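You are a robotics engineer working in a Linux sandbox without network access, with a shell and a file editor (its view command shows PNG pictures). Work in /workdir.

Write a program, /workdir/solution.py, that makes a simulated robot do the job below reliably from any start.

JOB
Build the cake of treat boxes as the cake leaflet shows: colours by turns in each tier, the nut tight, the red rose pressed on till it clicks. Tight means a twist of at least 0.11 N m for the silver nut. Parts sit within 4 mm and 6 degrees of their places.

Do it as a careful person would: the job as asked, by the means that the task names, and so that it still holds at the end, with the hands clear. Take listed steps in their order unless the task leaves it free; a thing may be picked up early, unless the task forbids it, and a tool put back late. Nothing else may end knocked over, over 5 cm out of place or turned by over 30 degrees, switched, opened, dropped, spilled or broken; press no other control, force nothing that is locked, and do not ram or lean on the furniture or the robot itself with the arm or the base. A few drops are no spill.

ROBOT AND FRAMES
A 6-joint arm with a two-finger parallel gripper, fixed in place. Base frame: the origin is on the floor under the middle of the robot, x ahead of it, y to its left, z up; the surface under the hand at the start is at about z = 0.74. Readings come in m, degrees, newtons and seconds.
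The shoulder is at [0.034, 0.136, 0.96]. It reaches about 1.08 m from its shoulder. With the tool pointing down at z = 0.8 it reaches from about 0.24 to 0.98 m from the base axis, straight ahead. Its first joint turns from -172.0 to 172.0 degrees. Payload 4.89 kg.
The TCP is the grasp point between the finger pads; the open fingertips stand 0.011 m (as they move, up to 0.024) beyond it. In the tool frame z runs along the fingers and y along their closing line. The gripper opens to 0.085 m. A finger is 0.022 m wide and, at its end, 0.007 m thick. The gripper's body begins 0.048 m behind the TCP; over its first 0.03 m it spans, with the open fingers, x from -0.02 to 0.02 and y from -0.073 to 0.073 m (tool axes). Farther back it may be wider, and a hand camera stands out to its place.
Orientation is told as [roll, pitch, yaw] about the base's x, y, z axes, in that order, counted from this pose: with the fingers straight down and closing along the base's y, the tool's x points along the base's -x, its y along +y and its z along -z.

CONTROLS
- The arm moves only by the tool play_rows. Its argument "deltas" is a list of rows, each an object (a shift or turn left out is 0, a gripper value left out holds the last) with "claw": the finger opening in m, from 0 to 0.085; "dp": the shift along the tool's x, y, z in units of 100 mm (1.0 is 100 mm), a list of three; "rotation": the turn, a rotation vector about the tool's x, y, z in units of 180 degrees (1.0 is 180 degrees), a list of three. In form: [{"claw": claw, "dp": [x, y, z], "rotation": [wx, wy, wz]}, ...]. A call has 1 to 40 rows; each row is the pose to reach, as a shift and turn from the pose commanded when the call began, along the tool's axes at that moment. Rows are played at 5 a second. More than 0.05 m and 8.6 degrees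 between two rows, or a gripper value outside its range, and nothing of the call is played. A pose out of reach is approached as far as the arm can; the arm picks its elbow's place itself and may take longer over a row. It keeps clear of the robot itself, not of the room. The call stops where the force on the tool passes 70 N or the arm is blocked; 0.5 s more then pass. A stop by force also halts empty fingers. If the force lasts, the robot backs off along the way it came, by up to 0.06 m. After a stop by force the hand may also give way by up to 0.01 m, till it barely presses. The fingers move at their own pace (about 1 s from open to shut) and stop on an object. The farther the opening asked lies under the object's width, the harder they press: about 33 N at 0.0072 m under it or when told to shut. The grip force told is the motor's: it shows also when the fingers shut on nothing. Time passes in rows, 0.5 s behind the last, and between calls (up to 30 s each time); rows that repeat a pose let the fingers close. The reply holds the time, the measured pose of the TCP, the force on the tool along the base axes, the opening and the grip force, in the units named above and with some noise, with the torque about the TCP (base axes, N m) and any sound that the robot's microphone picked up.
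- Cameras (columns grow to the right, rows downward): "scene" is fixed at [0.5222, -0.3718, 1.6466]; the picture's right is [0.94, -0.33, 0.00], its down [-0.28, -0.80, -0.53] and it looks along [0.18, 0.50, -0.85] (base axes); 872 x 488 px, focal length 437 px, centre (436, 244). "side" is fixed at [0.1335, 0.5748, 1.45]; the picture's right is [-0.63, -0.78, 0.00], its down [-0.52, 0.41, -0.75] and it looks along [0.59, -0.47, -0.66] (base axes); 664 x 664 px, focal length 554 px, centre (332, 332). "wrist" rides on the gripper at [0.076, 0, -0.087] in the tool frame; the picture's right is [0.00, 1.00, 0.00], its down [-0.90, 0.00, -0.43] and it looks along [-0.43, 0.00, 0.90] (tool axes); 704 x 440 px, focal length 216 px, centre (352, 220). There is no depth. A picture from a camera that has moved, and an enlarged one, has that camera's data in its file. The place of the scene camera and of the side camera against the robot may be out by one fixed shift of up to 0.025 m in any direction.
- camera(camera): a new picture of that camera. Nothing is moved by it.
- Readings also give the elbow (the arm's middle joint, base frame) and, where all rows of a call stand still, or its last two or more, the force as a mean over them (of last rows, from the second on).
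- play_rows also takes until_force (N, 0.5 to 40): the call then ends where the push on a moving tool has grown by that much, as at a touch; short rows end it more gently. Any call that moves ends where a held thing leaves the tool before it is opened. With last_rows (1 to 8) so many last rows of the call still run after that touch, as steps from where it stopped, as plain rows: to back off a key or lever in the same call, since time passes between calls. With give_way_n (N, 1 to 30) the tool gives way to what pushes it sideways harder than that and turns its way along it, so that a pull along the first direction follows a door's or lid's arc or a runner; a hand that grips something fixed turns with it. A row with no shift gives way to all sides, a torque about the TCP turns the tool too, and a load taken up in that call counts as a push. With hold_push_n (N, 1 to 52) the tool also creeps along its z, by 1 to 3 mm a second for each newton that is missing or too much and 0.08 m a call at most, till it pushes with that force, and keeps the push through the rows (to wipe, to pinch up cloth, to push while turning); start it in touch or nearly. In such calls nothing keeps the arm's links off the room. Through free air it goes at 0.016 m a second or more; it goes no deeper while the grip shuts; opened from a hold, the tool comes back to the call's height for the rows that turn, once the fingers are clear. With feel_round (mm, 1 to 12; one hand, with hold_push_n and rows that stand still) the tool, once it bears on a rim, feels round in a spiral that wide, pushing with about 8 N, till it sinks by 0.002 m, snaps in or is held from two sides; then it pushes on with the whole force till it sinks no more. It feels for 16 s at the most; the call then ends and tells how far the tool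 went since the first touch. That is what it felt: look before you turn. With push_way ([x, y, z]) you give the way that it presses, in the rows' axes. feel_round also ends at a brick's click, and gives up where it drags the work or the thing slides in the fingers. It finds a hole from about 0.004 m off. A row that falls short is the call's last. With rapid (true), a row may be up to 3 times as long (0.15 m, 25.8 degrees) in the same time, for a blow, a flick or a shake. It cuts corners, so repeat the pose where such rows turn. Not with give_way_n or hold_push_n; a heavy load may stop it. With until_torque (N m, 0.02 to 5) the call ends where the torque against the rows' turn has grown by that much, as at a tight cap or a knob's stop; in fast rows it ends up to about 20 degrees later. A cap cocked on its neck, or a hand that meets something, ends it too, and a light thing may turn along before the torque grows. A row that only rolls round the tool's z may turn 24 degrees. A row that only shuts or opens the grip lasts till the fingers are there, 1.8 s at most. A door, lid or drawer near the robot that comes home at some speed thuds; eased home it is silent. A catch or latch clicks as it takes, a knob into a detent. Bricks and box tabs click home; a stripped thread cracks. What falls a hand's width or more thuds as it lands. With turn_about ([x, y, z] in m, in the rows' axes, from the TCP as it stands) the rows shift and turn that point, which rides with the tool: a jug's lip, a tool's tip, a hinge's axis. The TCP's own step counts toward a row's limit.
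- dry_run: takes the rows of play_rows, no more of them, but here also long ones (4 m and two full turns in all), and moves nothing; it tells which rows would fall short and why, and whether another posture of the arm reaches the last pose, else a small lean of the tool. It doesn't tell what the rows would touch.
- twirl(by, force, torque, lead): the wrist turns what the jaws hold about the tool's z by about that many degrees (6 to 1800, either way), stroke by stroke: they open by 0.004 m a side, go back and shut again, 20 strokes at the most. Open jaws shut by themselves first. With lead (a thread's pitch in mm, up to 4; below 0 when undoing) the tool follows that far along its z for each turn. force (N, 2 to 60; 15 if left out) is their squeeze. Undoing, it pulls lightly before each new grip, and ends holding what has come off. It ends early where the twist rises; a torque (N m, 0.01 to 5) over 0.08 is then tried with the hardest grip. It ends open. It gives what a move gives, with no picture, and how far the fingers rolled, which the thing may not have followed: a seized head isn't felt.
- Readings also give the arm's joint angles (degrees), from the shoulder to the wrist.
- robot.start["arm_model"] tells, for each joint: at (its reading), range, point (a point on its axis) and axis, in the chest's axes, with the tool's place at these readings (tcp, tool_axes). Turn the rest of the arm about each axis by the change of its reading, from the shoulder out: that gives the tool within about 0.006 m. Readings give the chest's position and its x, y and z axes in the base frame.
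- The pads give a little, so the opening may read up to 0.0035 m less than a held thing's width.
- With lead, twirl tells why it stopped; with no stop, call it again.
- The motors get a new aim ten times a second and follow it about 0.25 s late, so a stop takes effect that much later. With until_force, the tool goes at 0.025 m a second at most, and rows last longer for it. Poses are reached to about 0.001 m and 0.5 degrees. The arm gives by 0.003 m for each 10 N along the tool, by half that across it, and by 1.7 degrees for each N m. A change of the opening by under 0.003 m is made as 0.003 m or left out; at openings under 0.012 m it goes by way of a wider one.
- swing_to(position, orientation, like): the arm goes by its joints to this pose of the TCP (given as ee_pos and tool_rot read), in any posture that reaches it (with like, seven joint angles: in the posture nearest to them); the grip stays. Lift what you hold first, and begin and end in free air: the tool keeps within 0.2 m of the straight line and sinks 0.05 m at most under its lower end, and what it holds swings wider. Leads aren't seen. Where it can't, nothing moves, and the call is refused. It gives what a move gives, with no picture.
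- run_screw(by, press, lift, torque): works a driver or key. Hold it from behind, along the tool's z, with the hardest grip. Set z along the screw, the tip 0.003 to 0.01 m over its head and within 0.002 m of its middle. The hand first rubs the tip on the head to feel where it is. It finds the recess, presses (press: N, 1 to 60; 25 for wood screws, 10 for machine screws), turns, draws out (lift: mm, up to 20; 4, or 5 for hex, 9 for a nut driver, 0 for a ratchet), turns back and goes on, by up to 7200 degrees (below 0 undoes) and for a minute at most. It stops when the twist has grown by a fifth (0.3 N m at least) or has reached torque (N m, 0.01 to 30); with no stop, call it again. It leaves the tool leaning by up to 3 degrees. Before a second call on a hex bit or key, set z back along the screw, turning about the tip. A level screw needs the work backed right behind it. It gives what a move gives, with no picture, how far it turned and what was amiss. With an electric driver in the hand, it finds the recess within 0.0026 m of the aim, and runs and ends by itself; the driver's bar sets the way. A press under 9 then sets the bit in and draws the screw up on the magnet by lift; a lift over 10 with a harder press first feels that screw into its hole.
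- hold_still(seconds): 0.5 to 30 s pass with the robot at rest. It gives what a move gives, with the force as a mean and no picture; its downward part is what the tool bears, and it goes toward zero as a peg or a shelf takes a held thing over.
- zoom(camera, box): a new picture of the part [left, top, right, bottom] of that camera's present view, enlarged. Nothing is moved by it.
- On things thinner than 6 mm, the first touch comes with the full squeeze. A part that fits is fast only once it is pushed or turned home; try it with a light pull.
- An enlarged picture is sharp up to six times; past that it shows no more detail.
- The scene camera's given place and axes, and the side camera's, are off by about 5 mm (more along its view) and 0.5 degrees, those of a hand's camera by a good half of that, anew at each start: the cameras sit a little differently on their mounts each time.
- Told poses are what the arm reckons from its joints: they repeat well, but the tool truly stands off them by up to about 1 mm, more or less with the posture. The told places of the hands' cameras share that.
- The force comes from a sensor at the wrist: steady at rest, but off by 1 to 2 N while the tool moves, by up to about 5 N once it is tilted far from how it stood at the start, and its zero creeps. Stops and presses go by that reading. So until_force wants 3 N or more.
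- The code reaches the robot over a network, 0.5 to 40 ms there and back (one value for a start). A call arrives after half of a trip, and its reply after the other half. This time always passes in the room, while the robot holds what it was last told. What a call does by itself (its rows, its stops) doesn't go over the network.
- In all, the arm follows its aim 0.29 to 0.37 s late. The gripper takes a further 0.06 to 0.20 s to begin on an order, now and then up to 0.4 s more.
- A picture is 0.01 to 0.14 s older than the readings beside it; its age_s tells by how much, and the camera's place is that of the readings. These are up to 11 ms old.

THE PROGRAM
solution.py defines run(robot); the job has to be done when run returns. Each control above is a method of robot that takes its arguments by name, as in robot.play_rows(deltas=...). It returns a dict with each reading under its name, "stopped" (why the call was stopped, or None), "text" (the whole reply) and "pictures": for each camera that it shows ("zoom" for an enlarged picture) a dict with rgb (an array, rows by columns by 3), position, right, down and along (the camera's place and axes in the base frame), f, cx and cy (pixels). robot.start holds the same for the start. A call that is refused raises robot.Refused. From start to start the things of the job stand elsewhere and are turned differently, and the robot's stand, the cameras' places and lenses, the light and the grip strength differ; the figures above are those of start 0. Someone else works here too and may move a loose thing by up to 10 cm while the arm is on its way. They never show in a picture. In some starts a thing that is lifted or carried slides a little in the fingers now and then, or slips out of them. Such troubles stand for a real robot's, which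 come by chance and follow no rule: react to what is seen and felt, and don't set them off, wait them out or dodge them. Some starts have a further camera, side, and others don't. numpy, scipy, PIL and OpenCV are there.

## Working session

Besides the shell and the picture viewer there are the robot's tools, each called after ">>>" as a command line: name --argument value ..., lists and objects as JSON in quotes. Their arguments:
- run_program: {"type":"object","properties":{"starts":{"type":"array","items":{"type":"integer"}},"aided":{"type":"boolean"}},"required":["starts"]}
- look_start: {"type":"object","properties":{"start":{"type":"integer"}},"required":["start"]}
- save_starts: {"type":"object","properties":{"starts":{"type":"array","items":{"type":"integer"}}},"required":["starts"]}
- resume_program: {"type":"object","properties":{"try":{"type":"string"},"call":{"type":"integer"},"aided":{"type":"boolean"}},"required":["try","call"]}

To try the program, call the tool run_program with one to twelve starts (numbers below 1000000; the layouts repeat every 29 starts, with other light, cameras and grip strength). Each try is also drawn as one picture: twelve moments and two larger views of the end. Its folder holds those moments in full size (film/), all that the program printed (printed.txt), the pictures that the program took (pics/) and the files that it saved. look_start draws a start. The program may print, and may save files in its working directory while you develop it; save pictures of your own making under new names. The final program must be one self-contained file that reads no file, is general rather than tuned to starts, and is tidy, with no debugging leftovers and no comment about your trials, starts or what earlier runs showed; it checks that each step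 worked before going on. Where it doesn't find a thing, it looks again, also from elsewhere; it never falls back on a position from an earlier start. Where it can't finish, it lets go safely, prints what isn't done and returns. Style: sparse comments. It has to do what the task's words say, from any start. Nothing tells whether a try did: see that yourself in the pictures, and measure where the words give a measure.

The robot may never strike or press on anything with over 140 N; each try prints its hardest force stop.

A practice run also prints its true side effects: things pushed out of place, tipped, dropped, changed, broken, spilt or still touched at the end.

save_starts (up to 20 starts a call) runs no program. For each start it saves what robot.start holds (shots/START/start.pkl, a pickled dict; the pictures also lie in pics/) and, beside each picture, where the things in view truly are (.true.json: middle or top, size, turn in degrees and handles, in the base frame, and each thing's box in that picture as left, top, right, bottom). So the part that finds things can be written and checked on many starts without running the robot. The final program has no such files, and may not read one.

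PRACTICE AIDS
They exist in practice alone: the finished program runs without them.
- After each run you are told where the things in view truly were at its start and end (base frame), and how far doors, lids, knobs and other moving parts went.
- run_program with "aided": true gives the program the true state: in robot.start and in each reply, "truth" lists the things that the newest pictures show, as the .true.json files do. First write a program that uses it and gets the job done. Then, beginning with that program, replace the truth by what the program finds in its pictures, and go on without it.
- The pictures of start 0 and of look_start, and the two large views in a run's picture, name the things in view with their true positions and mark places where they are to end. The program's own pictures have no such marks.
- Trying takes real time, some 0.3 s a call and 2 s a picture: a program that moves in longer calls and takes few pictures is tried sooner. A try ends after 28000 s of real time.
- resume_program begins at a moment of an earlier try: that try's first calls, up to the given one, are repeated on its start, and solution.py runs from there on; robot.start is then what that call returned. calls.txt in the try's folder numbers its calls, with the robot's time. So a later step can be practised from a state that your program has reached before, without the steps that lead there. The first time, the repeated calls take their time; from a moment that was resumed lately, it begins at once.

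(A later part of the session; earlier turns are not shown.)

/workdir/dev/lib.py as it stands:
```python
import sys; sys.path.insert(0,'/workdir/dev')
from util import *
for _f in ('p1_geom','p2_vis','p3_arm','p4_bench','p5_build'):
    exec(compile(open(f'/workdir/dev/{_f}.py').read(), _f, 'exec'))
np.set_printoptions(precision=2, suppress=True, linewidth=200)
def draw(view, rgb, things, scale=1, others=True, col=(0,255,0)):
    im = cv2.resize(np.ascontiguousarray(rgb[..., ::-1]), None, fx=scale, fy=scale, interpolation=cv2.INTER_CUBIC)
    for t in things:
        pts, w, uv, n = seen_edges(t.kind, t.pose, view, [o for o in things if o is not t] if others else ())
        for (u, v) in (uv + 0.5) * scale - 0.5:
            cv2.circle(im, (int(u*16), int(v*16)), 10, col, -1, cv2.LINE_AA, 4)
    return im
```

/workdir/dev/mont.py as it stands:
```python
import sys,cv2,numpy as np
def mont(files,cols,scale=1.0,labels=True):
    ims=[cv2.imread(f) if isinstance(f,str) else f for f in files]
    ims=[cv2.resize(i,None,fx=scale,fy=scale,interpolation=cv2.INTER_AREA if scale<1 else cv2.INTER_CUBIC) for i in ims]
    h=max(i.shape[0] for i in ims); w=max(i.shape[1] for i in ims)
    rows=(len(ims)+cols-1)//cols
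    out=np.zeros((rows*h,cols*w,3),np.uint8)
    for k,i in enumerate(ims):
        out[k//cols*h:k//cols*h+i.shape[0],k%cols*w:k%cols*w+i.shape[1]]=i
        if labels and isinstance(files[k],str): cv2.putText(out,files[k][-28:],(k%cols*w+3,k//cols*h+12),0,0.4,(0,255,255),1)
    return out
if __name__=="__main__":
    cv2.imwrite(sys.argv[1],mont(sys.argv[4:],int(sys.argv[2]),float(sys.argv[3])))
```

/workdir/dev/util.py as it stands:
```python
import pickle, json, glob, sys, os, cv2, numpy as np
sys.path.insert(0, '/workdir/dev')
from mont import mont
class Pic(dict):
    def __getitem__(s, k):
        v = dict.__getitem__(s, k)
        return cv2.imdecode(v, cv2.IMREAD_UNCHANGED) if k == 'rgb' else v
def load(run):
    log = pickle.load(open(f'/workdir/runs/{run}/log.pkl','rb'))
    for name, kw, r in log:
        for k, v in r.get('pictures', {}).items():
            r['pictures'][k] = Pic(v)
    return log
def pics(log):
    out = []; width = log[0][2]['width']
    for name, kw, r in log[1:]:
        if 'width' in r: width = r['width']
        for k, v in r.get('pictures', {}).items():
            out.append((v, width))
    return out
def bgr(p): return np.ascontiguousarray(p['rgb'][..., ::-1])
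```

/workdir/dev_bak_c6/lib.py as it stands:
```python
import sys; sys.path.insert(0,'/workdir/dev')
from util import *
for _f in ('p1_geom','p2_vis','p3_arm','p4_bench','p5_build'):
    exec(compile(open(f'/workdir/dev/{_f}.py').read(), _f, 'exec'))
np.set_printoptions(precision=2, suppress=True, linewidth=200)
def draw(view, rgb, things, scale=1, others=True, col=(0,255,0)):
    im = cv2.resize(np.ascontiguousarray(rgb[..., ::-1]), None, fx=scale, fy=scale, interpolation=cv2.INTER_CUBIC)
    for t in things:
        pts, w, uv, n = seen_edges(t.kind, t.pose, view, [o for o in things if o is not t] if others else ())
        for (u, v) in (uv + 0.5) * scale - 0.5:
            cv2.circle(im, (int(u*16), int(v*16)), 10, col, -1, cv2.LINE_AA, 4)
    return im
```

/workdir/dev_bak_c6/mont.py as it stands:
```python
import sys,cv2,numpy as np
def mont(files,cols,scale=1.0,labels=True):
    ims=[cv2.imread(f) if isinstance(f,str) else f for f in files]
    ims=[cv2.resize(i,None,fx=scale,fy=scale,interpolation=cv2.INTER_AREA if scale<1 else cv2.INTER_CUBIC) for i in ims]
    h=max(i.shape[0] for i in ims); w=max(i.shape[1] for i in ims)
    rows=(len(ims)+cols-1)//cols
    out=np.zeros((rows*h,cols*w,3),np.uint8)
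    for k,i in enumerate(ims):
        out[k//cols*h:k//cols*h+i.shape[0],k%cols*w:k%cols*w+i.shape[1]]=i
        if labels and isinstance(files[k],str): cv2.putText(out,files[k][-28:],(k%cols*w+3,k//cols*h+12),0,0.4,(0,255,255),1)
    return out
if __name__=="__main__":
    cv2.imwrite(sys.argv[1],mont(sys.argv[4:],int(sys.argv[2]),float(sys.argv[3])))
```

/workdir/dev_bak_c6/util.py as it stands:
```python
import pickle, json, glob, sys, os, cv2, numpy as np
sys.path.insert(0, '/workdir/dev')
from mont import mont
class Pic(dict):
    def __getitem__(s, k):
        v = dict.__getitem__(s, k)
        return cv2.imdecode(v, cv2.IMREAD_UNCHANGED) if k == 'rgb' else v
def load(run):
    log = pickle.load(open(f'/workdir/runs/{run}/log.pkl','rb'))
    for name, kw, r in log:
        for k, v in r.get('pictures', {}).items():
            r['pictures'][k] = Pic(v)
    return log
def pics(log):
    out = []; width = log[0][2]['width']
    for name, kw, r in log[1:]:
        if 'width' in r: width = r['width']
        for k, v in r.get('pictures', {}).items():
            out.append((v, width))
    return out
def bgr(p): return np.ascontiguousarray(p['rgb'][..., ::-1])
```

>>> run_program --starts '[20,21,22,23,24,25,26,27,28,49]'

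```text
start 20: the program ran to its end; ended at 1597 s after 493 calls; force stops 0; side effects: none; picture: runs/032_start20/film.png
truly, at the start (base frame, m): cake column middle [0.529, 0.104, 0.771], turned -159.0 degrees; small cake plate middle [0.799, -0.149, 0.775], turned 101.0 degrees; large blue wedge box middle [0.887, 0.182, 0.757], turned 74.0 degrees; large pink wedge box middle [0.676, 0.174, 0.777], turned -90.0 degrees; large blue wedge box middle [0.539, 0.19, 0.777], turned 73.0 degrees; large pink wedge box middle [0.778, 0.284, 0.777], turned 176.0 degrees; large blue wedge box middle [0.674, 0.286, 0.777], turned -170.0 degrees; large pink wedge box middle [0.525, 0.314, 0.777], turned 31.0 degrees; large blue wedge box middle [0.778, 0.375, 0.777], turned 171.0 degrees; large pink wedge box middle [0.674, 0.377, 0.777], turned -177.0 degrees; small green wedge box middle [0.603, -0.125, 0.772], turned 98.0 degrees; small cream wedge box middle [0.684, -0.226, 0.772], turned 65.0 degrees; small green wedge box middle [0.688, -0.296, 0.772], turned 108.0 degrees; small cream wedge box middle [0.509, -0.14, 0.772], turned -72.0 degrees; small green wedge box middle [0.515, -0.232, 0.772], turned -159.0 degrees; small cream wedge box middle [0.533, -0.32, 0.772], turned 92.0 degrees
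truly, at the end (base frame, m): cake column middle [0.698, 0.03, 0.797], turned -178.0 degrees; small cake plate middle [0.799, -0.149, 0.775], turned 101.0 degrees; large blue wedge box middle [0.887, 0.182, 0.757], turned 74.0 degrees; large pink wedge box middle [0.73, 0.063, 0.803], turned 45.0 degrees; large blue wedge box middle [0.651, 0.03, 0.803], turned 179.0 degrees; large pink wedge box middle [0.665, 0.062, 0.803], turned 134.0 degrees; large blue wedge box middle [0.696, 0.076, 0.803], turned 90.0 degrees; large pink wedge box middle [0.665, -0.003, 0.803], turned -135.0 degrees; large blue wedge box middle [0.697, -0.016, 0.803], turned -90.0 degrees; large pink wedge box middle [0.729, -0.003, 0.803], turned -45.0 degrees; small green wedge box middle [0.603, -0.125, 0.772], turned 98.0 degrees; small cream wedge box middle [0.684, -0.226, 0.772], turned 65.0 degrees; small green wedge box middle [0.688, -0.296, 0.772], turned 108.0 degrees; small cream wedge box middle [0.509, -0.14, 0.772], turned -72.0 degrees; small green wedge box middle [0.515, -0.232, 0.772], turned -159.0 degrees; small cream wedge box middle [0.533, -0.32, 0.772], turned 92.0 degrees
Trying again: no large blue box could be found and picked up.
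Trying again: no large blue box could be found and picked up.
Trying again: no large blue box could be found and picked up.
Trying again: no large blue box could be found and picked up.
Trying again: no large blue box could be found and picked up.
Trying again: no large blue box could be found and picked up.
Trying again: no large blue box could be found and picked up.
Trying again: no large blue box could be found and picked up.
Not done: the large boxes, the small plate, the small boxes, the nut, tightening the nut, the rose.

start 21: the program ran to its end; ended at 920 s after 394 calls; force stops 0; side effects: none; picture: runs/032_start21/film.png
truly, at the start (base frame, m): cake column middle [0.463, 0.131, 0.771], turned -32.0 degrees; small cake plate middle [0.695, -0.246, 0.775], turned -174.0 degrees; large blue wedge box middle [0.746, 0.196, 0.777], turned -85.0 degrees; large pink wedge box middle [0.624, 0.191, 0.777], turned 171.0 degrees; large blue wedge box middle [0.52, 0.192, 0.777], turned -177.0 degrees; large pink wedge box middle [0.728, 0.283, 0.777], turned 176.0 degrees; large blue wedge box middle [0.624, 0.285, 0.777], turned -170.0 degrees; large pink wedge box middle [0.484, 0.314, 0.777], turned -61.0 degrees; large blue wedge box middle [0.783, 0.392, 0.777], turned -148.0 degrees; large pink wedge box middle [0.624, 0.376, 0.777], turned -177.0 degrees; small green wedge box middle [0.59, -0.135, 0.772], turned -173.0 degrees; small cream wedge box middle [0.531, -0.206, 0.772], turned -104.0 degrees; small green wedge box middle [0.59, -0.311, 0.772], turned -177.0 degrees; small cream wedge box middle [0.453, -0.093, 0.772], turned 171.0 degrees; small green wedge box middle [0.446, -0.205, 0.772], turned 105.0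 degrees; small cream wedge box middle [0.454, -0.293, 0.772], turned 168.0 degrees
truly, at the end (base frame, m): cake column middle [0.647, 0.03, 0.797], turned -104.0 degrees; small cake plate middle [0.646, 0.03, 0.844], turned -153.0 degrees; large blue wedge box middle [0.647, 0.075, 0.803], turned 90.0 degrees; large pink wedge box middle [0.679, 0.063, 0.803], turned 45.0 degrees; large blue wedge box middle [0.6, 0.03, 0.803], turned 180.0 degrees; large pink wedge box middle [0.615, -0.002, 0.803], turned -135.0 degrees; large blue wedge box middle [0.647, -0.016, 0.803], turned -90.0 degrees; large pink wedge box middle [0.614, 0.063, 0.803], turned 134.0 degrees; large blue wedge box middle [0.692, 0.031, 0.803], turned 0.0 degrees; large pink wedge box middle [0.679, -0.003, 0.803], turned -45.0 degrees; small green wedge box middle [0.673, 0.047, 0.844], turned 30.0 degrees; small cream wedge box middle [0.62, 0.015, 0.844], turned -150.0 degrees; small green wedge box middle [0.647, -0.001, 0.844], turned -90.0 degrees; small cream wedge box middle [0.646, 0.061, 0.844], turned 90.0 degrees; small green wedge box middle [0.619, 0.046, 0.844], turned 150.0 degrees; small cream wedge box middle [0.673, 0.015, 0.844], turned -30.0 degrees
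The nut is tight at 0.20 N m.
The cake is built.

start 22: the program ran to its end; ended at 929 s after 402 calls; force stops 0; side effects: none; picture: runs/032_start22/film.png
truly, at the start (base frame, m): cake column middle [0.438, 0.297, 0.771], turned -85.0 degrees; small cake plate middle [0.704, -0.052, 0.775], turned -90.0 degrees; large blue wedge box middle [0.728, 0.293, 0.777], turned -173.0 degrees; large pink wedge box middle [0.624, 0.291, 0.777], turned 171.0 degrees; large blue wedge box middle [0.52, 0.293, 0.777], turned -177.0 degrees; large pink wedge box middle [0.728, 0.384, 0.777], turned 176.0 degrees; large blue wedge box middle [0.624, 0.386, 0.777], turned -170.0 degrees; large pink wedge box middle [0.472, 0.431, 0.777], turned 33.0 degrees; large blue wedge box middle [0.728, 0.475, 0.777], turned 171.0 degrees; large pink wedge box middle [0.607, 0.477, 0.777], turned 166.0 degrees; small green wedge box middle [0.562, -0.049, 0.772], turned -68.0 degrees; small cream wedge box middle [0.59, -0.123, 0.772], turned 171.0 degrees; small green wedge box middle [0.619, -0.245, 0.772], turned 75.0 degrees; small cream wedge box middle [0.415, -0.09, 0.766], turned 46.0 degrees; small green wedge box middle [0.515, -0.138, 0.772], turned 55.0 degrees; small cream wedge box middle [0.509, -0.225, 0.772], turned 11.0 degrees
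truly, at the end (base frame, m): cake column middle [0.647, 0.131, 0.797], turned -105.0 degrees; small cake plate middle [0.647, 0.13, 0.844], turned -81.0 degrees; large blue wedge box middle [0.647, 0.177, 0.803], turned 90.0 degrees; large pink wedge box middle [0.679, 0.163, 0.803], turned 45.0 degrees; large blue wedge box middle [0.601, 0.13, 0.803], turned 179.0 degrees; large pink wedge box middle [0.614, 0.164, 0.803], turned 135.0 degrees; large blue wedge box middle [0.647, 0.085, 0.803], turned -90.0 degrees; large pink wedge box middle [0.614, 0.098, 0.803], turned -136.0 degrees; large blue wedge box middle [0.692, 0.131, 0.803], turned 0.0 degrees; large pink wedge box middle [0.68, 0.098, 0.803], turned -45.0 degrees; small green wedge box middle [0.674, 0.146, 0.844], turned 30.0 degrees; small cream wedge box middle [0.646, 0.162, 0.844], turned 90.0 degrees; small green wedge box middle [0.647, 0.099, 0.844], turned -90.0 degrees; small cream wedge box middle [0.673, 0.115, 0.844], turned -30.0 degrees; small green wedge box middle [0.619, 0.145, 0.844], turned 150.0 degrees; small cream wedge box middle [0.62, 0.114, 0.844], turned -151.0 degrees
The nut is tight at 0.19 N m.
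The cake is built.

start 23: the program ran to its end; ended at 886 s after 393 calls; force stops 0; side effects: none; picture: runs/032_start23/film.png
truly, at the start (base frame, m): cake column middle [0.586, 0.26, 0.771], turned -92.0 degrees; small cake plate middle [0.754, -0.152, 0.775], turned -90.0 degrees; large blue wedge box middle [0.778, 0.193, 0.777], turned -173.0 degrees; large pink wedge box middle [0.674, 0.191, 0.777], turned 171.0 degrees; large blue wedge box middle [0.51, 0.208, 0.777], turned -14.0 degrees; large pink wedge box middle [0.778, 0.284, 0.777], turned 176.0 degrees; large blue wedge box middle [0.674, 0.286, 0.777], turned -170.0 degrees; large pink wedge box middle [0.527, 0.358, 0.777], turned -86.0 degrees; large blue wedge box middle [0.778, 0.375, 0.777], turned 171.0 degrees; large pink wedge box middle [0.674, 0.377, 0.777], turned -177.0 degrees; small green wedge box middle [0.64, -0.134, 0.772], turned -173.0 degrees; small cream wedge box middle [0.64, -0.223, 0.772], turned 171.0 degrees; small green wedge box middle [0.712, -0.305, 0.772], turned 65.0 degrees; small cream wedge box middle [0.558, -0.089, 0.772], turned -131.0 degrees; small green wedge box middle [0.485, -0.266, 0.772], turned 30.0 degrees; small cream wedge box middle [0.615, -0.306, 0.772], turned 118.0 degrees
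truly, at the end (base frame, m): cake column middle [0.697, 0.03, 0.797], turned -114.0 degrees; small cake plate middle [0.697, 0.03, 0.844], turned -69.0 degrees; large blue wedge box middle [0.697, 0.076, 0.803], turned 90.0 degrees; large pink wedge box middle [0.73, 0.063, 0.803], turned 45.0 degrees; large blue wedge box middle [0.651, 0.03, 0.803], turned 180.0 degrees; large pink wedge box middle [0.664, 0.063, 0.803], turned 135.0 degrees; large blue wedge box middle [0.697, -0.015, 0.803], turned -91.0 degrees; large pink wedge box middle [0.664, -0.002, 0.803], turned -135.0 degrees; large blue wedge box middle [0.742, 0.031, 0.803], turned 0.0 degrees; large pink wedge box middle [0.73, -0.002, 0.803], turned -45.0 degrees; small green wedge box middle [0.671, 0.045, 0.844], turned 150.0 degrees; small cream wedge box middle [0.671, 0.014, 0.844], turned -150.0 degrees; small green wedge box middle [0.724, 0.045, 0.844], turned 30.0 degrees; small cream wedge box middle [0.697, 0.06, 0.844], turned 90.0 degrees; small green wedge box middle [0.697, -0.001, 0.844], turned -90.0 degrees; small cream wedge box middle [0.724, 0.014, 0.844], turned -31.0 degrees
The nut is tight at 0.17 N m.
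The cake is built.

start 24: the program ran to its end; ended at 887 s after 378 calls; force stops 0; side effects: none; picture: runs/032_start24/film.png
truly, at the start (base frame, m): cake column middle [0.479, 0.014, 0.771], turned 158.0 degrees; small cake plate middle [0.726, -0.36, 0.775], turned -157.0 degrees; large blue wedge box middle [0.765, 0.087, 0.777], turned -23.0 degrees; large pink wedge box middle [0.624, 0.091, 0.777], turned 171.0 degrees; large blue wedge box middle [0.48, 0.082, 0.777], turned -158.0 degrees; large pink wedge box middle [0.728, 0.184, 0.777], turned 176.0 degrees; large blue wedge box middle [0.624, 0.186, 0.777], turned -170.0 degrees; large pink wedge box middle [0.516, 0.174, 0.777], turned 3.0 degrees; large blue wedge box middle [0.728, 0.275, 0.777], turned 171.0 degrees; large pink wedge box middle [0.574, 0.281, 0.777], turned -146.0 degrees; small green wedge box middle [0.59, -0.234, 0.772], turned -173.0 degrees; small cream wedge box middle [0.608, -0.34, 0.772], turned -65.0 degrees; small green wedge box middle [0.59, -0.411, 0.772], turned -177.0 degrees; small cream wedge box middle [0.512, -0.267, 0.772], turned -24.0 degrees; small green wedge box middle [0.429, -0.303, 0.771], turned 122.0 degrees; small cream wedge box middle [0.483, -0.385, 0.772], turned -93.0 degrees
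truly, at the end (base frame, m): cake column middle [0.647, -0.07, 0.797], turned -162.0 degrees; small cake plate middle [0.647, -0.07, 0.844], turned -144.0 degrees; large blue wedge box middle [0.648, -0.024, 0.803], turned 90.0 degrees; large pink wedge box middle [0.68, -0.037, 0.803], turned 45.0 degrees; large blue wedge box middle [0.601, -0.07, 0.803], turned 180.0 degrees; large pink wedge box middle [0.614, -0.102, 0.803], turned -135.0 degrees; large blue wedge box middle [0.647, -0.115, 0.803], turned -90.0 degrees; large pink wedge box middle [0.615, -0.038, 0.803], turned 135.0 degrees; large blue wedge box middle [0.693, -0.069, 0.803], turned 0.0 degrees; large pink wedge box middle [0.679, -0.102, 0.803], turned -45.0 degrees; small green wedge box middle [0.674, -0.053, 0.844], turned 30.0 degrees; small cream wedge box middle [0.62, -0.085, 0.844], turned -151.0 degrees; small green wedge box middle [0.62, -0.054, 0.844], turned 150.0 degrees; small cream wedge box middle [0.647, -0.039, 0.844], turned 90.0 degrees; small green wedge box middle [0.647, -0.101, 0.844], turned -90.0 degrees; small cream wedge box middle [0.673, -0.085, 0.844], turned -31.0 degrees
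The nut is tight at 0.19 N m.
The cake is built.

start 25: the program ran to its end; ended at 883 s after 399 calls; force stops 0; side effects: none; picture: runs/032_start25/film.png
truly, at the start (base frame, m): cake column middle [0.682, 0.177, 0.771], turned -59.0 degrees; small cake plate middle [0.883, -0.195, 0.775], turned -119.0 degrees; large blue wedge box middle [0.878, 0.243, 0.777], turned -173.0 degrees; large pink wedge box middle [0.774, 0.241, 0.777], turned 171.0 degrees; large blue wedge box middle [0.67, 0.242, 0.777], turned -177.0 degrees; large pink wedge box middle [0.878, 0.333, 0.777], turned 176.0 degrees; large blue wedge box middle [0.774, 0.335, 0.777], turned -170.0 degrees; large pink wedge box middle [0.628, 0.384, 0.777], turned -117.0 degrees; large blue wedge box middle [0.903, 0.436, 0.777], turned 74.0 degrees; large pink wedge box middle [0.796, 0.443, 0.777], turned -171.0 degrees; small green wedge box middle [0.74, -0.085, 0.772], turned -173.0 degrees; small cream wedge box middle [0.761, -0.182, 0.772], turned -7.0 degrees; small green wedge box middle [0.757, -0.292, 0.772], turned 131.0 degrees; small cream wedge box middle [0.642, -0.152, 0.772], turned -85.0 degrees; small green wedge box middle [0.589, -0.232, 0.772], turned -21.0 degrees; small cream wedge box middle [0.658, -0.252, 0.772], turned -19.0 degrees
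truly, at the end (base frame, m): cake column middle [0.797, 0.08, 0.797], turned -75.0 degrees; small cake plate middle [0.797, 0.08, 0.844], turned -105.0 degrees; large blue wedge box middle [0.798, 0.126, 0.803], turned 90.0 degrees; large pink wedge box middle [0.83, 0.112, 0.803], turned 45.0 degrees; large blue wedge box middle [0.751, 0.08, 0.803], turned 179.0 degrees; large pink wedge box middle [0.765, 0.112, 0.803], turned 134.0 degrees; large blue wedge box middle [0.796, 0.035, 0.803], turned -90.0 degrees; large pink wedge box middle [0.764, 0.048, 0.803], turned -135.0 degrees; large blue wedge box middle [0.842, 0.08, 0.803], turned 0.0 degrees; large pink wedge box middle [0.829, 0.047, 0.803], turned -46.0 degrees; small green wedge box middle [0.824, 0.096, 0.844], turned 30.0 degrees; small cream wedge box middle [0.771, 0.066, 0.844], turned -150.0 degrees; small green wedge box middle [0.797, 0.05, 0.844], turned -91.0 degrees; small cream wedge box middle [0.798, 0.111, 0.844], turned 90.0 degrees; small green wedge box middle [0.77, 0.096, 0.844], turned 149.0 degrees; small cream wedge box middle [0.824, 0.065, 0.844], turned -30.0 degrees
The nut is tight at 0.18 N m.
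The cake is built.

start 26: the program ran to its end; ended at 1507 s after 597 calls; force stops 0; side effects: none; picture: runs/032_start26/film.png
truly, at the start (base frame, m): cake column middle [0.54, 0.179, 0.771], turned -101.0 degrees; small cake plate middle [0.806, -0.108, 0.775], turned -86.0 degrees; large blue wedge box middle [0.778, 0.243, 0.777], turned -173.0 degrees; large pink wedge box middle [0.674, 0.241, 0.777], turned 171.0 degrees; large blue wedge box middle [0.57, 0.243, 0.777], turned -177.0 degrees; large pink wedge box middle [0.778, 0.334, 0.777], turned 176.0 degrees; large blue wedge box middle [0.674, 0.336, 0.777], turned -170.0 degrees; large pink wedge box middle [0.513, 0.396, 0.777], turned 8.0 degrees; large blue wedge box middle [0.778, 0.425, 0.777], turned 171.0 degrees; large pink wedge box middle [0.674, 0.427, 0.777], turned -177.0 degrees; small green wedge box middle [0.678, -0.056, 0.772], turned 49.0 degrees; small cream wedge box middle [0.632, -0.182, 0.772], turned -116.0 degrees; small green wedge box middle [0.66, -0.283, 0.772], turned -52.0 degrees; small cream wedge box middle [0.534, -0.084, 0.772], turned 127.0 degrees; small green wedge box middle [0.555, -0.172, 0.772], turned -170.0 degrees; small cream wedge box middle [0.555, -0.26, 0.772], turned -173.0 degrees
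truly, at the end (base frame, m): cake column middle [0.697, 0.081, 0.797], turned -173.0 degrees; small cake plate middle [0.697, 0.08, 0.844], turned -70.0 degrees; large blue wedge box middle [0.697, 0.126, 0.803], turned 90.0 degrees; large pink wedge box middle [0.729, 0.113, 0.803], turned 44.0 degrees; large blue wedge box middle [0.651, 0.081, 0.803], turned 180.0 degrees; large pink wedge box middle [0.665, 0.113, 0.803], turned 135.0 degrees; large blue wedge box middle [0.696, 0.036, 0.803], turned -90.0 degrees; large pink wedge box middle [0.73, 0.048, 0.803], turned -45.0 degrees; large blue wedge box middle [0.743, 0.08, 0.803], turned 0.0 degrees; large pink wedge box middle [0.664, 0.048, 0.803], turned -135.0 degrees; small green wedge box middle [0.724, 0.096, 0.844], turned 29.0 degrees; small cream wedge box middle [0.724, 0.065, 0.844], turned -30.0 degrees; small green wedge box middle [0.698, 0.05, 0.844], turned -90.0 degrees; small cream wedge box middle [0.671, 0.065, 0.844], turned -150.0 degrees; small green wedge box middle [0.671, 0.095, 0.844], turned 150.0 degrees; small cream wedge box middle [0.697, 0.111, 0.844], turned 90.0 degrees
Trying again: no large pink box could be found and picked up.
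Trying again: no large pink box could be found and picked up.
Trying again: no large pink box could be found and picked up.
Trying again: no small cream box could be found and picked up.
Trying again: no small cream box could be found and picked up.
The nut is tight at 0.22 N m.
The cake is built.

start 27: the program ran to its end; ended at 913 s after 397 calls; force stops 0; side effects: none; picture: runs/032_start27/film.png
truly, at the start (base frame, m): cake column middle [0.547, 0.199, 0.771], turned 30.0 degrees; small cake plate middle [0.804, -0.202, 0.775], turned -90.0 degrees; large blue wedge box middle [0.828, 0.143, 0.777], turned -173.0 degrees; large pink wedge box middle [0.73, 0.141, 0.777], turned 86.0 degrees; large blue wedge box middle [0.62, 0.143, 0.777], turned -177.0 degrees; large pink wedge box middle [0.828, 0.234, 0.777], turned 176.0 degrees; large blue wedge box middle [0.641, 0.3, 0.777], turned 87.0 degrees; large pink wedge box middle [0.555, 0.281, 0.777], turned 94.0 degrees; large blue wedge box middle [0.86, 0.323, 0.777], turned 86.0 degrees; large pink wedge box middle [0.77, 0.331, 0.777], turned 114.0 degrees; small green wedge box middle [0.678, -0.2, 0.772], turned 112.0 degrees; small cream wedge box middle [0.69, -0.273, 0.772], turned 171.0 degrees; small green wedge box middle [0.745, -0.342, 0.772], turned -8.0 degrees; small cream wedge box middle [0.591, -0.155, 0.772], turned 9.0 degrees; small green wedge box middle [0.588, -0.279, 0.772], turned 114.0 degrees; small cream wedge box middle [0.639, -0.375, 0.772], turned -33.0 degrees
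truly, at the end (base frame, m): cake column middle [0.747, -0.02, 0.797], turned 3.0 degrees; small cake plate middle [0.746, -0.02, 0.844], turned -72.0 degrees; large blue wedge box middle [0.747, 0.026, 0.803], turned 90.0 degrees; large pink wedge box middle [0.78, 0.013, 0.803], turned 45.0 degrees; large blue wedge box middle [0.702, -0.02, 0.803], turned 180.0 degrees; large pink wedge box middle [0.714, 0.012, 0.803], turned 135.0 degrees; large blue wedge box middle [0.747, -0.066, 0.803], turned -91.0 degrees; large pink wedge box middle [0.714, -0.053, 0.803], turned -135.0 degrees; large blue wedge box middle [0.794, -0.019, 0.803], turned 0.0 degrees; large pink wedge box middle [0.779, -0.053, 0.803], turned -45.0 degrees; small green wedge box middle [0.774, -0.004, 0.844], turned 30.0 degrees; small cream wedge box middle [0.72, -0.035, 0.844], turned -150.0 degrees; small green wedge box middle [0.747, -0.05, 0.844], turned -90.0 degrees; small cream wedge box middle [0.747, 0.011, 0.844], turned 90.0 degrees; small green wedge box middle [0.719, -0.004, 0.844], turned 150.0 degrees; small cream wedge box middle [0.774, -0.035, 0.844], turned -31.0 degrees
The nut is tight at 0.17 N m.
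The cake is built.

start 28: the program ran to its end; ended at 870 s after 387 calls; force stops 0; side effects: none; picture: runs/032_start28/film.png
truly, at the start (base frame, m): cake column middle [0.538, 0.041, 0.771], turned -172.0 degrees; small cake plate middle [0.815, -0.277, 0.775], turned -97.0 degrees; large blue wedge box middle [0.828, 0.143, 0.777], turned -173.0 degrees; large pink wedge box middle [0.724, 0.141, 0.777], turned 171.0 degrees; large blue wedge box middle [0.62, 0.142, 0.777], turned -177.0 degrees; large pink wedge box middle [0.828, 0.233, 0.777], turned 176.0 degrees; large blue wedge box middle [0.724, 0.235, 0.777], turned -170.0 degrees; large pink wedge box middle [0.57, 0.241, 0.777], turned -136.0 degrees; large blue wedge box middle [0.842, 0.343, 0.777], turned -179.0 degrees; large pink wedge box middle [0.748, 0.323, 0.777], turned 12.0 degrees; small green wedge box middle [0.69, -0.185, 0.772], turned -173.0 degrees; small cream wedge box middle [0.697, -0.285, 0.772], turned 167.0 degrees; small green wedge box middle [0.69, -0.361, 0.772], turned -177.0 degrees; small cream wedge box middle [0.524, -0.166, 0.769], turned -119.0 degrees; small green wedge box middle [0.549, -0.281, 0.772], turned 97.0 degrees; small cream wedge box middle [0.6, -0.386, 0.772], turned -160.0 degrees
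truly, at the end (base frame, m): cake column middle [0.746, -0.02, 0.797], turned -170.0 degrees; small cake plate middle [0.747, -0.02, 0.844], turned -79.0 degrees; large blue wedge box middle [0.7, -0.02, 0.803], turned 180.0 degrees; large pink wedge box middle [0.779, 0.013, 0.803], turned 45.0 degrees; large blue wedge box middle [0.747, 0.026, 0.803], turned 90.0 degrees; large pink wedge box middle [0.715, 0.013, 0.803], turned 134.0 degrees; large blue wedge box middle [0.746, -0.066, 0.803], turned -91.0 degrees; large pink wedge box middle [0.713, -0.052, 0.803], turned -136.0 degrees; large blue wedge box middle [0.792, -0.02, 0.803], turned 1.0 degrees; large pink wedge box middle [0.778, -0.053, 0.803], turned -46.0 degrees; small green wedge box middle [0.774, -0.004, 0.844], turned 30.0 degrees; small cream wedge box middle [0.748, 0.011, 0.844], turned 90.0 degrees; small green wedge box middle [0.747, -0.051, 0.844], turned -90.0 degrees; small cream wedge box middle [0.774, -0.035, 0.844], turned -32.0 degrees; small green wedge box middle [0.721, -0.006, 0.844], turned 149.0 degrees; small cream wedge box middle [0.72, -0.036, 0.844], turned -150.0 degrees
The nut is tight at 0.17 N m.
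The cake is built.

start 49: the program ran to its end; ended at 1623 s after 534 calls; force stops 0; side effects: none; picture: runs/032_start49/film.png
truly, at the start (base frame, m): cake column middle [0.529, 0.104, 0.771], turned -159.0 degrees; small cake plate middle [0.799, -0.149, 0.775], turned 101.0 degrees; large blue wedge box middle [0.887, 0.182, 0.757], turned 74.0 degrees; large pink wedge box middle [0.676, 0.174, 0.777], turned -90.0 degrees; large blue wedge box middle [0.539, 0.19, 0.777], turned 73.0 degrees; large pink wedge box middle [0.778, 0.284, 0.777], turned 176.0 degrees; large blue wedge box middle [0.674, 0.286, 0.777], turned -170.0 degrees; large pink wedge box middle [0.525, 0.314, 0.777], turned 31.0 degrees; large blue wedge box middle [0.778, 0.375, 0.777], turned 171.0 degrees; large pink wedge box middle [0.674, 0.377, 0.777], turned -177.0 degrees; small green wedge box middle [0.603, -0.125, 0.772], turned 98.0 degrees; small cream wedge box middle [0.684, -0.226, 0.772], turned 65.0 degrees; small green wedge box middle [0.688, -0.296, 0.772], turned 108.0 degrees; small cream wedge box middle [0.509, -0.14, 0.772], turned -72.0 degrees; small green wedge box middle [0.515, -0.232, 0.772], turned -159.0 degrees; small cream wedge box middle [0.533, -0.32, 0.772], turned 92.0 degrees
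truly, at the end (base frame, m): cake column middle [0.697, 0.031, 0.797], turned -179.0 degrees; small cake plate middle [0.799, -0.149, 0.775], turned 101.0 degrees; large blue wedge box middle [0.887, 0.182, 0.757], turned 74.0 degrees; large pink wedge box middle [0.729, 0.063, 0.803], turned 45.0 degrees; large blue wedge box middle [0.65, 0.031, 0.803], turned 179.0 degrees; large pink wedge box middle [0.664, 0.063, 0.803], turned 134.0 degrees; large blue wedge box middle [0.696, 0.076, 0.803], turned 90.0 degrees; large pink wedge box middle [0.663, -0.002, 0.803], turned -137.0 degrees; large blue wedge box middle [0.697, -0.015, 0.803], turned -90.0 degrees; large pink wedge box middle [0.729, -0.001, 0.803], turned -45.0 degrees; small green wedge box middle [0.603, -0.125, 0.772], turned 98.0 degrees; small cream wedge box middle [0.684, -0.226, 0.772], turned 65.0 degrees; small green wedge box middle [0.688, -0.296, 0.772], turned 108.0 degrees; small cream wedge box middle [0.509, -0.14, 0.772], turned -72.0 degrees; small green wedge box middle [0.515, -0.232, 0.772], turned -159.0 degrees; small cream wedge box middle [0.533, -0.32, 0.772], turned 92.0 degrees
Trying again: the large pink box does not sit in its place.
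Trying again: no large blue box could be found and picked up.
Trying again: no large blue box could be found and picked up.
Trying again: no large blue box could be found and picked up.
Trying again: no large blue box could be found and picked up.
Trying again: no large blue box could be found and picked up.
Trying again: no large blue box could be found and picked up.
Trying again: no large blue box could be found and picked up.
Not done: the large boxes, the small plate, the small boxes, the nut, tightening the nut, the rose.
```

>>> look_start --start 20

```text
clock: 0.0
ee_pos: [0.5506, 0.117, 1.0056]
tool_rot: [-0.1, 0.1, 0.0]
contact_force: [0.0, 0.0, 0.0]
moment: [0.0, 0.0, 0.0]
width: 0.0852
gripper_force: 0.0
joint angles: [-2.0, 2.6, 0.0, 107.8, 110.3, 90.1, -2.0]
elbow: [0.079, 0.0058, 1.385]
chest position: [-0.0, -0.0001, 0.96]
chest axes: [[1.0, 0.0004, 0.0], [-0.0004, 1.0, 0.0], [0.0, 0.0, 1.0]]
pictures: runs/033_start20/pics/000_scene.png, runs/033_start20/pics/000_wrist.png, runs/033_start20/pics/000_side.png
```

>>> save_starts --starts '[20,26,49]'

```text
shots/20: start.pkl, pics/000_scene.true.json, pics/000_wrist.true.json, pics/000_side.true.json
shots/26: start.pkl, pics/000_scene.true.json, pics/000_wrist.true.json, pics/000_side.true.json
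shots/49: start.pkl, pics/000_scene.true.json, pics/000_wrist.true.json, pics/000_side.true.json
```

View /workdir/runs/032_start20/film.png

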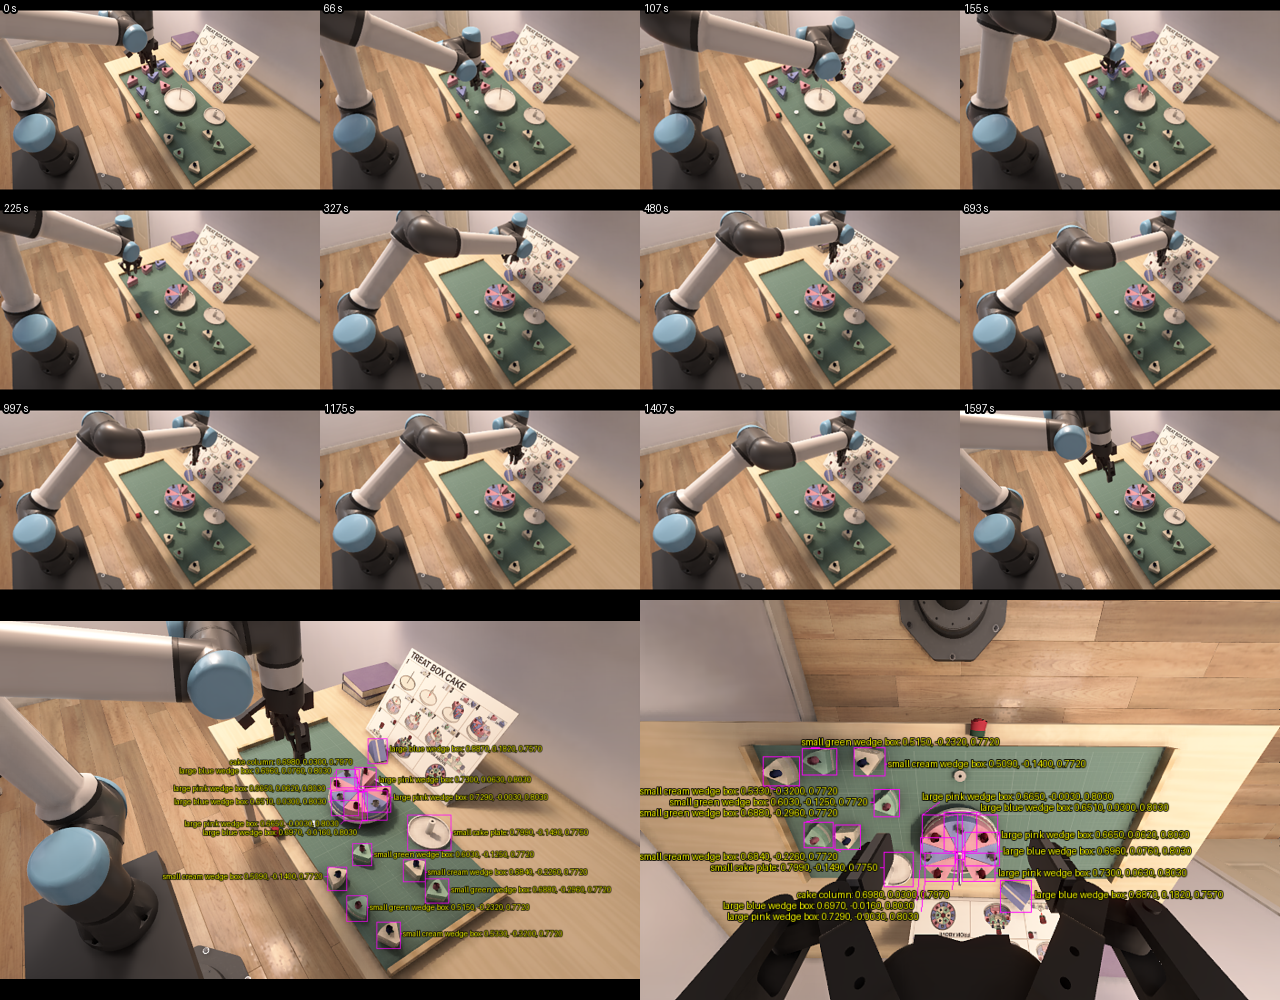

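```bash
cd /workdir && python3 - <<'E'
import json
from PIL import Image
for c in ('scene','wrist','side'):
    t=json.load(open(f'shots/20/pics/000_{c}.true.json'))
    for x in t['things']:
        if x['tilt']>1 or 'rose' in x['name'] or 'nut' in x['name']: print(c,x)
E
ls runs/032_start20/pics | wc -l; ls runs/032_start20/pics | sed -n 1,400p | grep png | tr '\n' ' '; cat dev/raw.py
```

```text
scene {'name': 'large blue wedge box', 'centre': [0.887, 0.182, 0.757], 'size': [0.073, 0.062, 0.055], 'yaw': 74.0, 'tilt': 90, 'foot_top_z': [0.715, 0.8], 'handles': [[0.912, 0.196, 0.766]], 'box': [501, 160, 527, 194]}
wrist {'name': 'large blue wedge box', 'centre': [0.887, 0.182, 0.757], 'size': [0.073, 0.062, 0.055], 'yaw': 74.0, 'tilt': 90, 'foot_top_z': [0.715, 0.8], 'handles': [[0.912, 0.196, 0.766]], 'box': [364, 306, 401, 345]}
side {'name': 'large blue wedge box', 'centre': [0.887, 0.182, 0.757], 'size': [0.073, 0.062, 0.055], 'yaw': 74.0, 'tilt': 90, 'foot_top_z': [0.715, 0.8], 'handles': [[0.912, 0.196, 0.766]], 'box': [115, 337, 172, 386]}
420
000_scene.png 000_side.png 000_wrist.png 002_wrist.png 004_zoom.png 007_zoom.png 009_zoom.png 011_zoom.png 014_zoom.png 016_zoom.png 019_zoom.png 022_zoom.png 030_zoom.png 032_zoom.png 037_zoom.png 040_zoom.png 041_zoom.png 052_zoom.png 055_zoom.png 057_zoom.png 060_zoom.png 065_zoom.png 069_zoom.png 073_zoom.png 077_zoom.png 081_zoom.png 083_zoom.png 088_zoom.png 090_zoom.png 095_zoom.png 098_zoom.png 101_zoom.png 103_zoom.png 107_zoom.png 110_zoom.png 114_zoom.png 117_zoom.png 120_zoom.png 122_zoom.png 126_zoom.png 129_zoom.png 133_zoom.png 136_zoom.png 139_zoom.png 141_zoom.png 145_zoom.png 149_zoom.png 153_zoom.png 156_zoom.png 159_zoom.png 161_zoom.png 165_zoom.png 168_zoom.png 172_zoom.png 175_zoom.png 178_zoom.png 180_zoom.png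 184_zoom.png 188_zoom.png 192_zoom.png 195_zoom.png 197_zoom.png 200_zoom.png 202_zoom.png 205_zoom.png 207_zoom.png 210_zoom.png 212_zoom.png 214_zoom.png 217_zoom.png 219_zoom.png 226_zoom.png 228_zoom.png 230_zoom.png 232_zoom.png 234_zoom.png 236_zoom.png 239_zoom.png 241_zoom.png 244_zoom.png 246_zoom.png 248_zoom.png 250_zoom.png 252_zoom.png 255_zoom.png 257_zoom.png 259_zoom.png 261_zoom.png 264_zoom.png 266_zoom.png 268_zoom.png 270_zoom.png 277_zoom.png 279_zoom.png 281_zoom.png 283_zoom.png 285_zoom.png 287_zoom.png 290_zoom.png 292_zoom.png 295_zoom.png 297_zoom.png 299_zoom.png 301_zoom.png 303_zoom.png 306_zoom.png 308_zoom.png 310_zoom.png 312_zoom.png 315_zoom.png 317_zoom.png 323_zoom.png 325_zoom.png 327_zoom.png 329_zoom.png 332_zoom.png 334_zoom.png 336_zoom.png 338_zoom.png 341_zoom.png 343_zoom.png 345_zoom.png 347_zoom.png 349_zoom.png 351_zoom.png 353_zoom.png 356_zoom.png 358_zoom.png 360_zoom.png 362_zoom.png 364_zoom.png 366_zoom.png 373_zoom.png 375_zoom.png 377_zoom.png 379_zoom.png 381_zoom.png 383_zoom.png 385_zoom.png 387_zoom.png 390_zoom.png 392_zoom.png 394_zoom.png 396_zoom.png 398_zoom.png 400_zoom.png 402_zoom.png 405_zoom.png 407_zoom.png 409_zoom.png 411_zoom.png 413_zoom.png 415_zoom.png 422_zoom.png 424_zoom.png 426_zoom.png 428_zoom.png 430_zoom.png 432_zoom.png 434_zoom.png 436_zoom.png 439_zoom.png 441_zoom.png 443_zoom.png 445_zoom.png 447_zoom.png 449_zoom.png 451_zoom.png 453_zoom.png 456_zoom.png 458_zoom.png 464_zoom.png 466_zoom.png 468_zoom.png 470_zoom.png 472_zoom.png 474_zoom.png 476_zoom.png 478_zoom.png 481_zoom.png 483_zoom.png 485_zoom.png 487_zoom.png 489_zoom.png 491_zoom.png 493_zoom.png 495_zoom.png 497_zoom.png 500_zoom.png 502_zoom.png 504_zoom.png 506_zoom.png 512_zoom.png 514_zoom.png 516_zoom.png 518_zoom.png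 520_zoom.png 522_zoom.png 524_zoom.png 526_zoom.png exec(open('/workdir/dev/lib.py').read())
run=sys.argv[1]; log=load(run); ims=[]
for i in map(int,sys.argv[2].split(',')):
    p=list(log[i][2]['pictures'].values())[0]
    im=np.ascontiguousarray(p['rgb'][...,::-1]); cv2.putText(im,str(i),(5,20),0,0.7,(0,255,255),2); ims.append(im)
cv2.imwrite('/workdir/pics/m.png',mont(ims,int(sys.argv[3]),float(sys.argv[4])))
```

View /workdir/shots/20/pics/000_side.png

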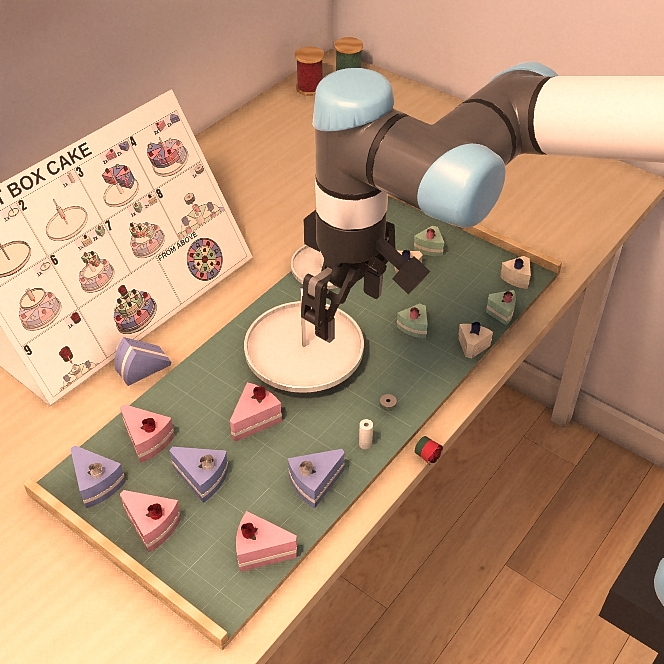

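```bash
cd /workdir && python3 - <<'E'
import cv2, numpy as np
ims=[]
for i in (195,197,200,202,205,207):
    im=cv2.imread(f'runs/032_start20/pics/{i:03d}_zoom.png'); cv2.putText(im,str(i),(5,20),0,0.7,(0,255,255),2); ims.append(cv2.resize(im,(640,400)))
cv2.imwrite('pics/m.png',np.vstack([np.hstack(ims[k:k+2]) for k in (0,2,4)]))
E
cat runs/032_start20/pics/195_zoom.json; cat dev/lib.py; cat dev/hook.py
```

```text
{"position": [0.8184, 0.002, 0.9541], "right": [0.2551, -0.9669, 0.0062], "down": [-0.8722, -0.2273, 0.4331], "along": [-0.4173, -0.1159, -0.9013], "f": 830.1, "cx": 427.0, "cy": 204.6, "age_s": 0.096}import sys; sys.path.insert(0,'/workdir/dev')
from util import *
for _f in ('p1_geom','p2_vis','p3_arm','p4_bench','p5_build'):
    exec(compile(open(f'/workdir/dev/{_f}.py').read(), _f, 'exec'))
np.set_printoptions(precision=2, suppress=True, linewidth=200)
def draw(view, rgb, things, scale=1, others=True, col=(0,255,0)):
    im = cv2.resize(np.ascontiguousarray(rgb[..., ::-1]), None, fx=scale, fy=scale, interpolation=cv2.INTER_CUBIC)
    for t in things:
        pts, w, uv, n = seen_edges(t.kind, t.pose, view, [o for o in things if o is not t] if others else ())
        for (u, v) in (uv + 0.5) * scale - 0.5:
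            cv2.circle(im, (int(u*16), int(v*16)), 10, col, -1, cv2.LINE_AA, 4)
    return im


import pickle as _pickle, time as _time, traceback as _tb
np.set_printoptions(precision=2, suppress=True, linewidth=200)
Thing.__repr__ = lambda t: "<%s %s yaw %.0f tilt %.0f s %.2f>" % (t.kind.name, (t.pose[:3, 3] / MM).round(1), yaw(t.pose) / DEG, tilt(t.pose) / DEG, t.score)
_snaps = []
_spy = None
def note(*a):
    print("[%d %.0fs]" % (len(_spy._log) - 1, _spy._clock), *a)
def snap(view, things):
    _snaps.append((_spy._last_pic, view.lens.error.copy(), [(t.kind.name, t.pose.copy()) for t in things]))
Arm.force = property(lambda s: np.array([r for n, k, r in _spy._log if "contact_force" in r][-1]["contact_force"]))
class _Spy:
    def __init__(s, robot):
        s._r = robot; s.start = robot.start; s.Refused = robot.Refused; s._log = [("start", {}, s._pack(robot.start))]; s._clock = 0; s._last_pic = 0
    def _pack(s, r):
        r = dict(r)
        if "pictures" in r:
            r["pictures"] = {k: {a: (cv2.imencode(".png", b)[1] if a == "rgb" else b) for a, b in v.items()} for k, v in r["pictures"].items() if k in ("wrist", "zoom")}
        return r
    def __getattr__(s, name):
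        fn = getattr(s._r, name)
        def call(**kw):
            r = fn(**kw); s._log.append((name, kw, s._pack(r))); s._clock = r.get("clock", s._clock)
            if r.get("pictures"): s._last_pic = len(s._log) - 1
            if r.get("stopped") and "as much as was asked" not in r["stopped"]: note("STOPPED", name, r["stopped"], r.get("ee_pos"), r.get("width"))
            if r.get("heard"): note("SOUND", r["heard"])
            return r
        return call
_run = run
def run(robot):
    global _spy
    import sys; sys.stdout = open("out.txt", "w", buffering=1)
    _spy = _Spy(robot); t = _time.process_time()
    try:
        _run(_spy)
    except BaseException:
        print(_tb.format_exc())
    finally:
        note("end, cpu %.0f" % (_time.process_time() - t))
        _pickle.dump(_spy._log, open("log.pkl", "wb")); _pickle.dump(_snaps, open("snaps.pkl", "wb"))
```

View /workdir/pics/m.png

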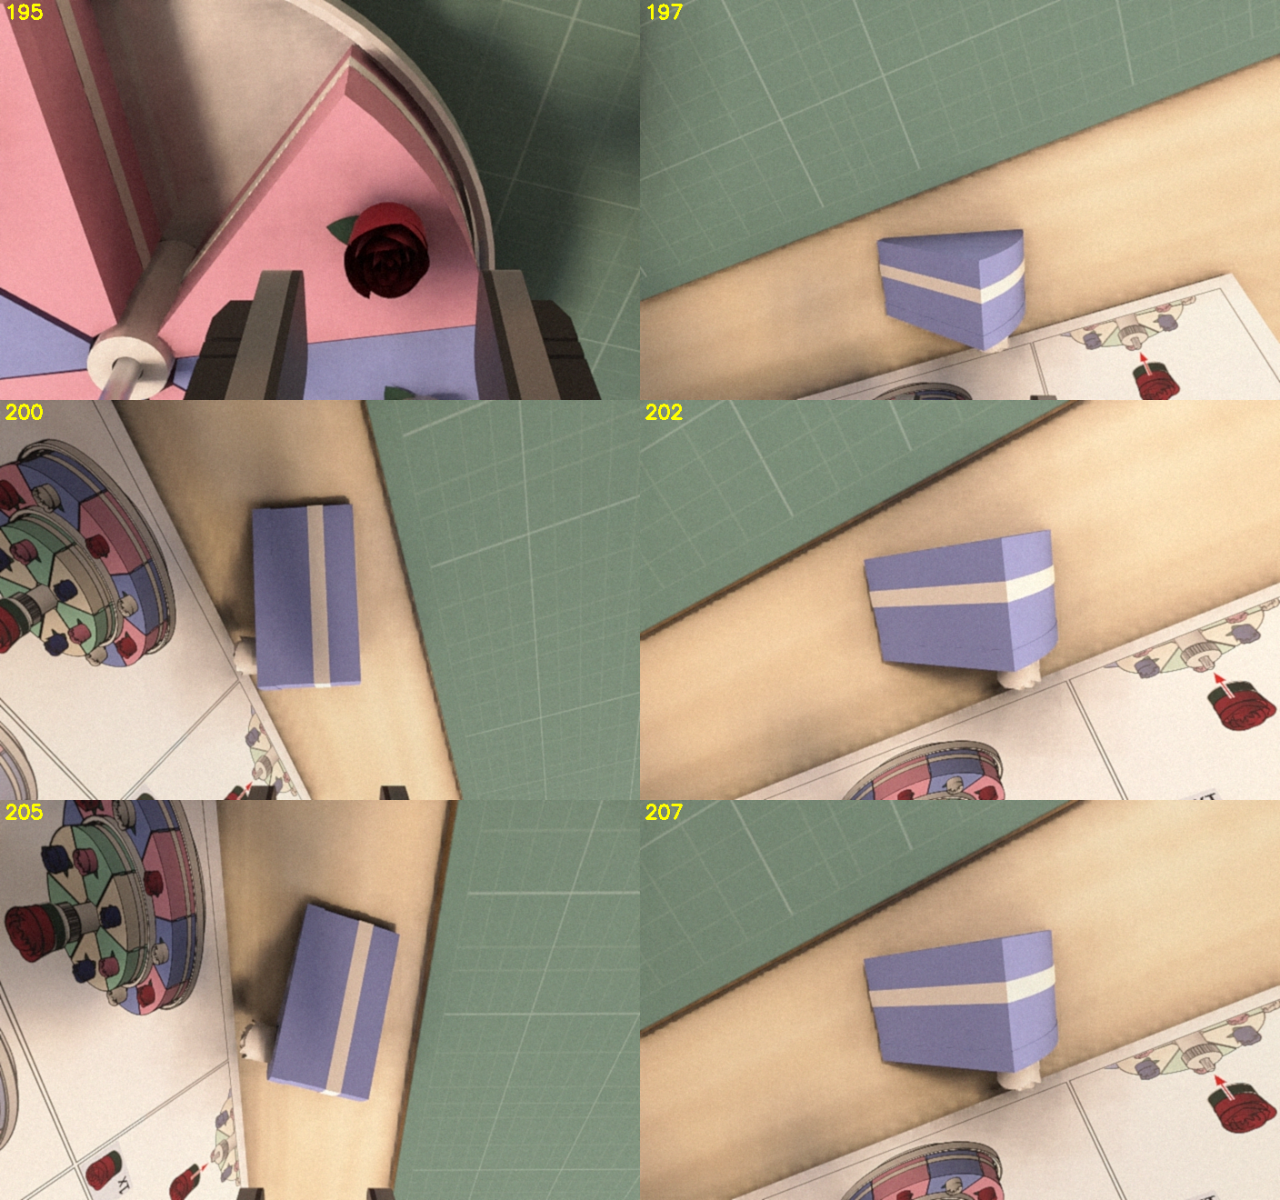

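```bash
cd /workdir && cat dev/util.py | head -60; ls runs | awk -F_start '{print $2%29, $0}' | sort -n | awk '{a[$1]=$2} END{for(k in a) print k,a[k]}' | sort -n | tr '\n' ';'
```

```text
import pickle, json, glob, sys, os, cv2, numpy as np
sys.path.insert(0, '/workdir/dev')
from mont import mont
class Pic(dict):
    def __getitem__(s, k):
        v = dict.__getitem__(s, k)
        return cv2.imdecode(v, cv2.IMREAD_UNCHANGED) if k == 'rgb' else v
def load(run):
    log = pickle.load(open(f'/workdir/runs/{run}/log.pkl','rb'))
    for name, kw, r in log:
        for k, v in r.get('pictures', {}).items():
            r['pictures'][k] = Pic(v)
    return log
def pics(log):
    out = []; width = log[0][2]['width']
    for name, kw, r in log[1:]:
        if 'width' in r: width = r['width']
        for k, v in r.get('pictures', {}).items():
            out.append((v, width))
    return out
def bgr(p): return np.ascontiguousarray(p['rgb'][..., ::-1])
0 031_start87;1 022_start88;2 022_start89;3 029_start90;4 021_start62;5 021_start63;6 021_start64;7 021_start65;8 021_start66;9 020_start67;10 029_start68;11 022_start69;12 027_start70;13 029_start71;14 022_start72;15 022_start73;16 029_start74;17 029_start75;18 029_start76;19 029_start77;20 033_start20;21 032_start21;22 032_start22;23 032_start23;24 032_start24;25 032_start25;26 032_start26;27 032_start27;28 032_start28;
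```

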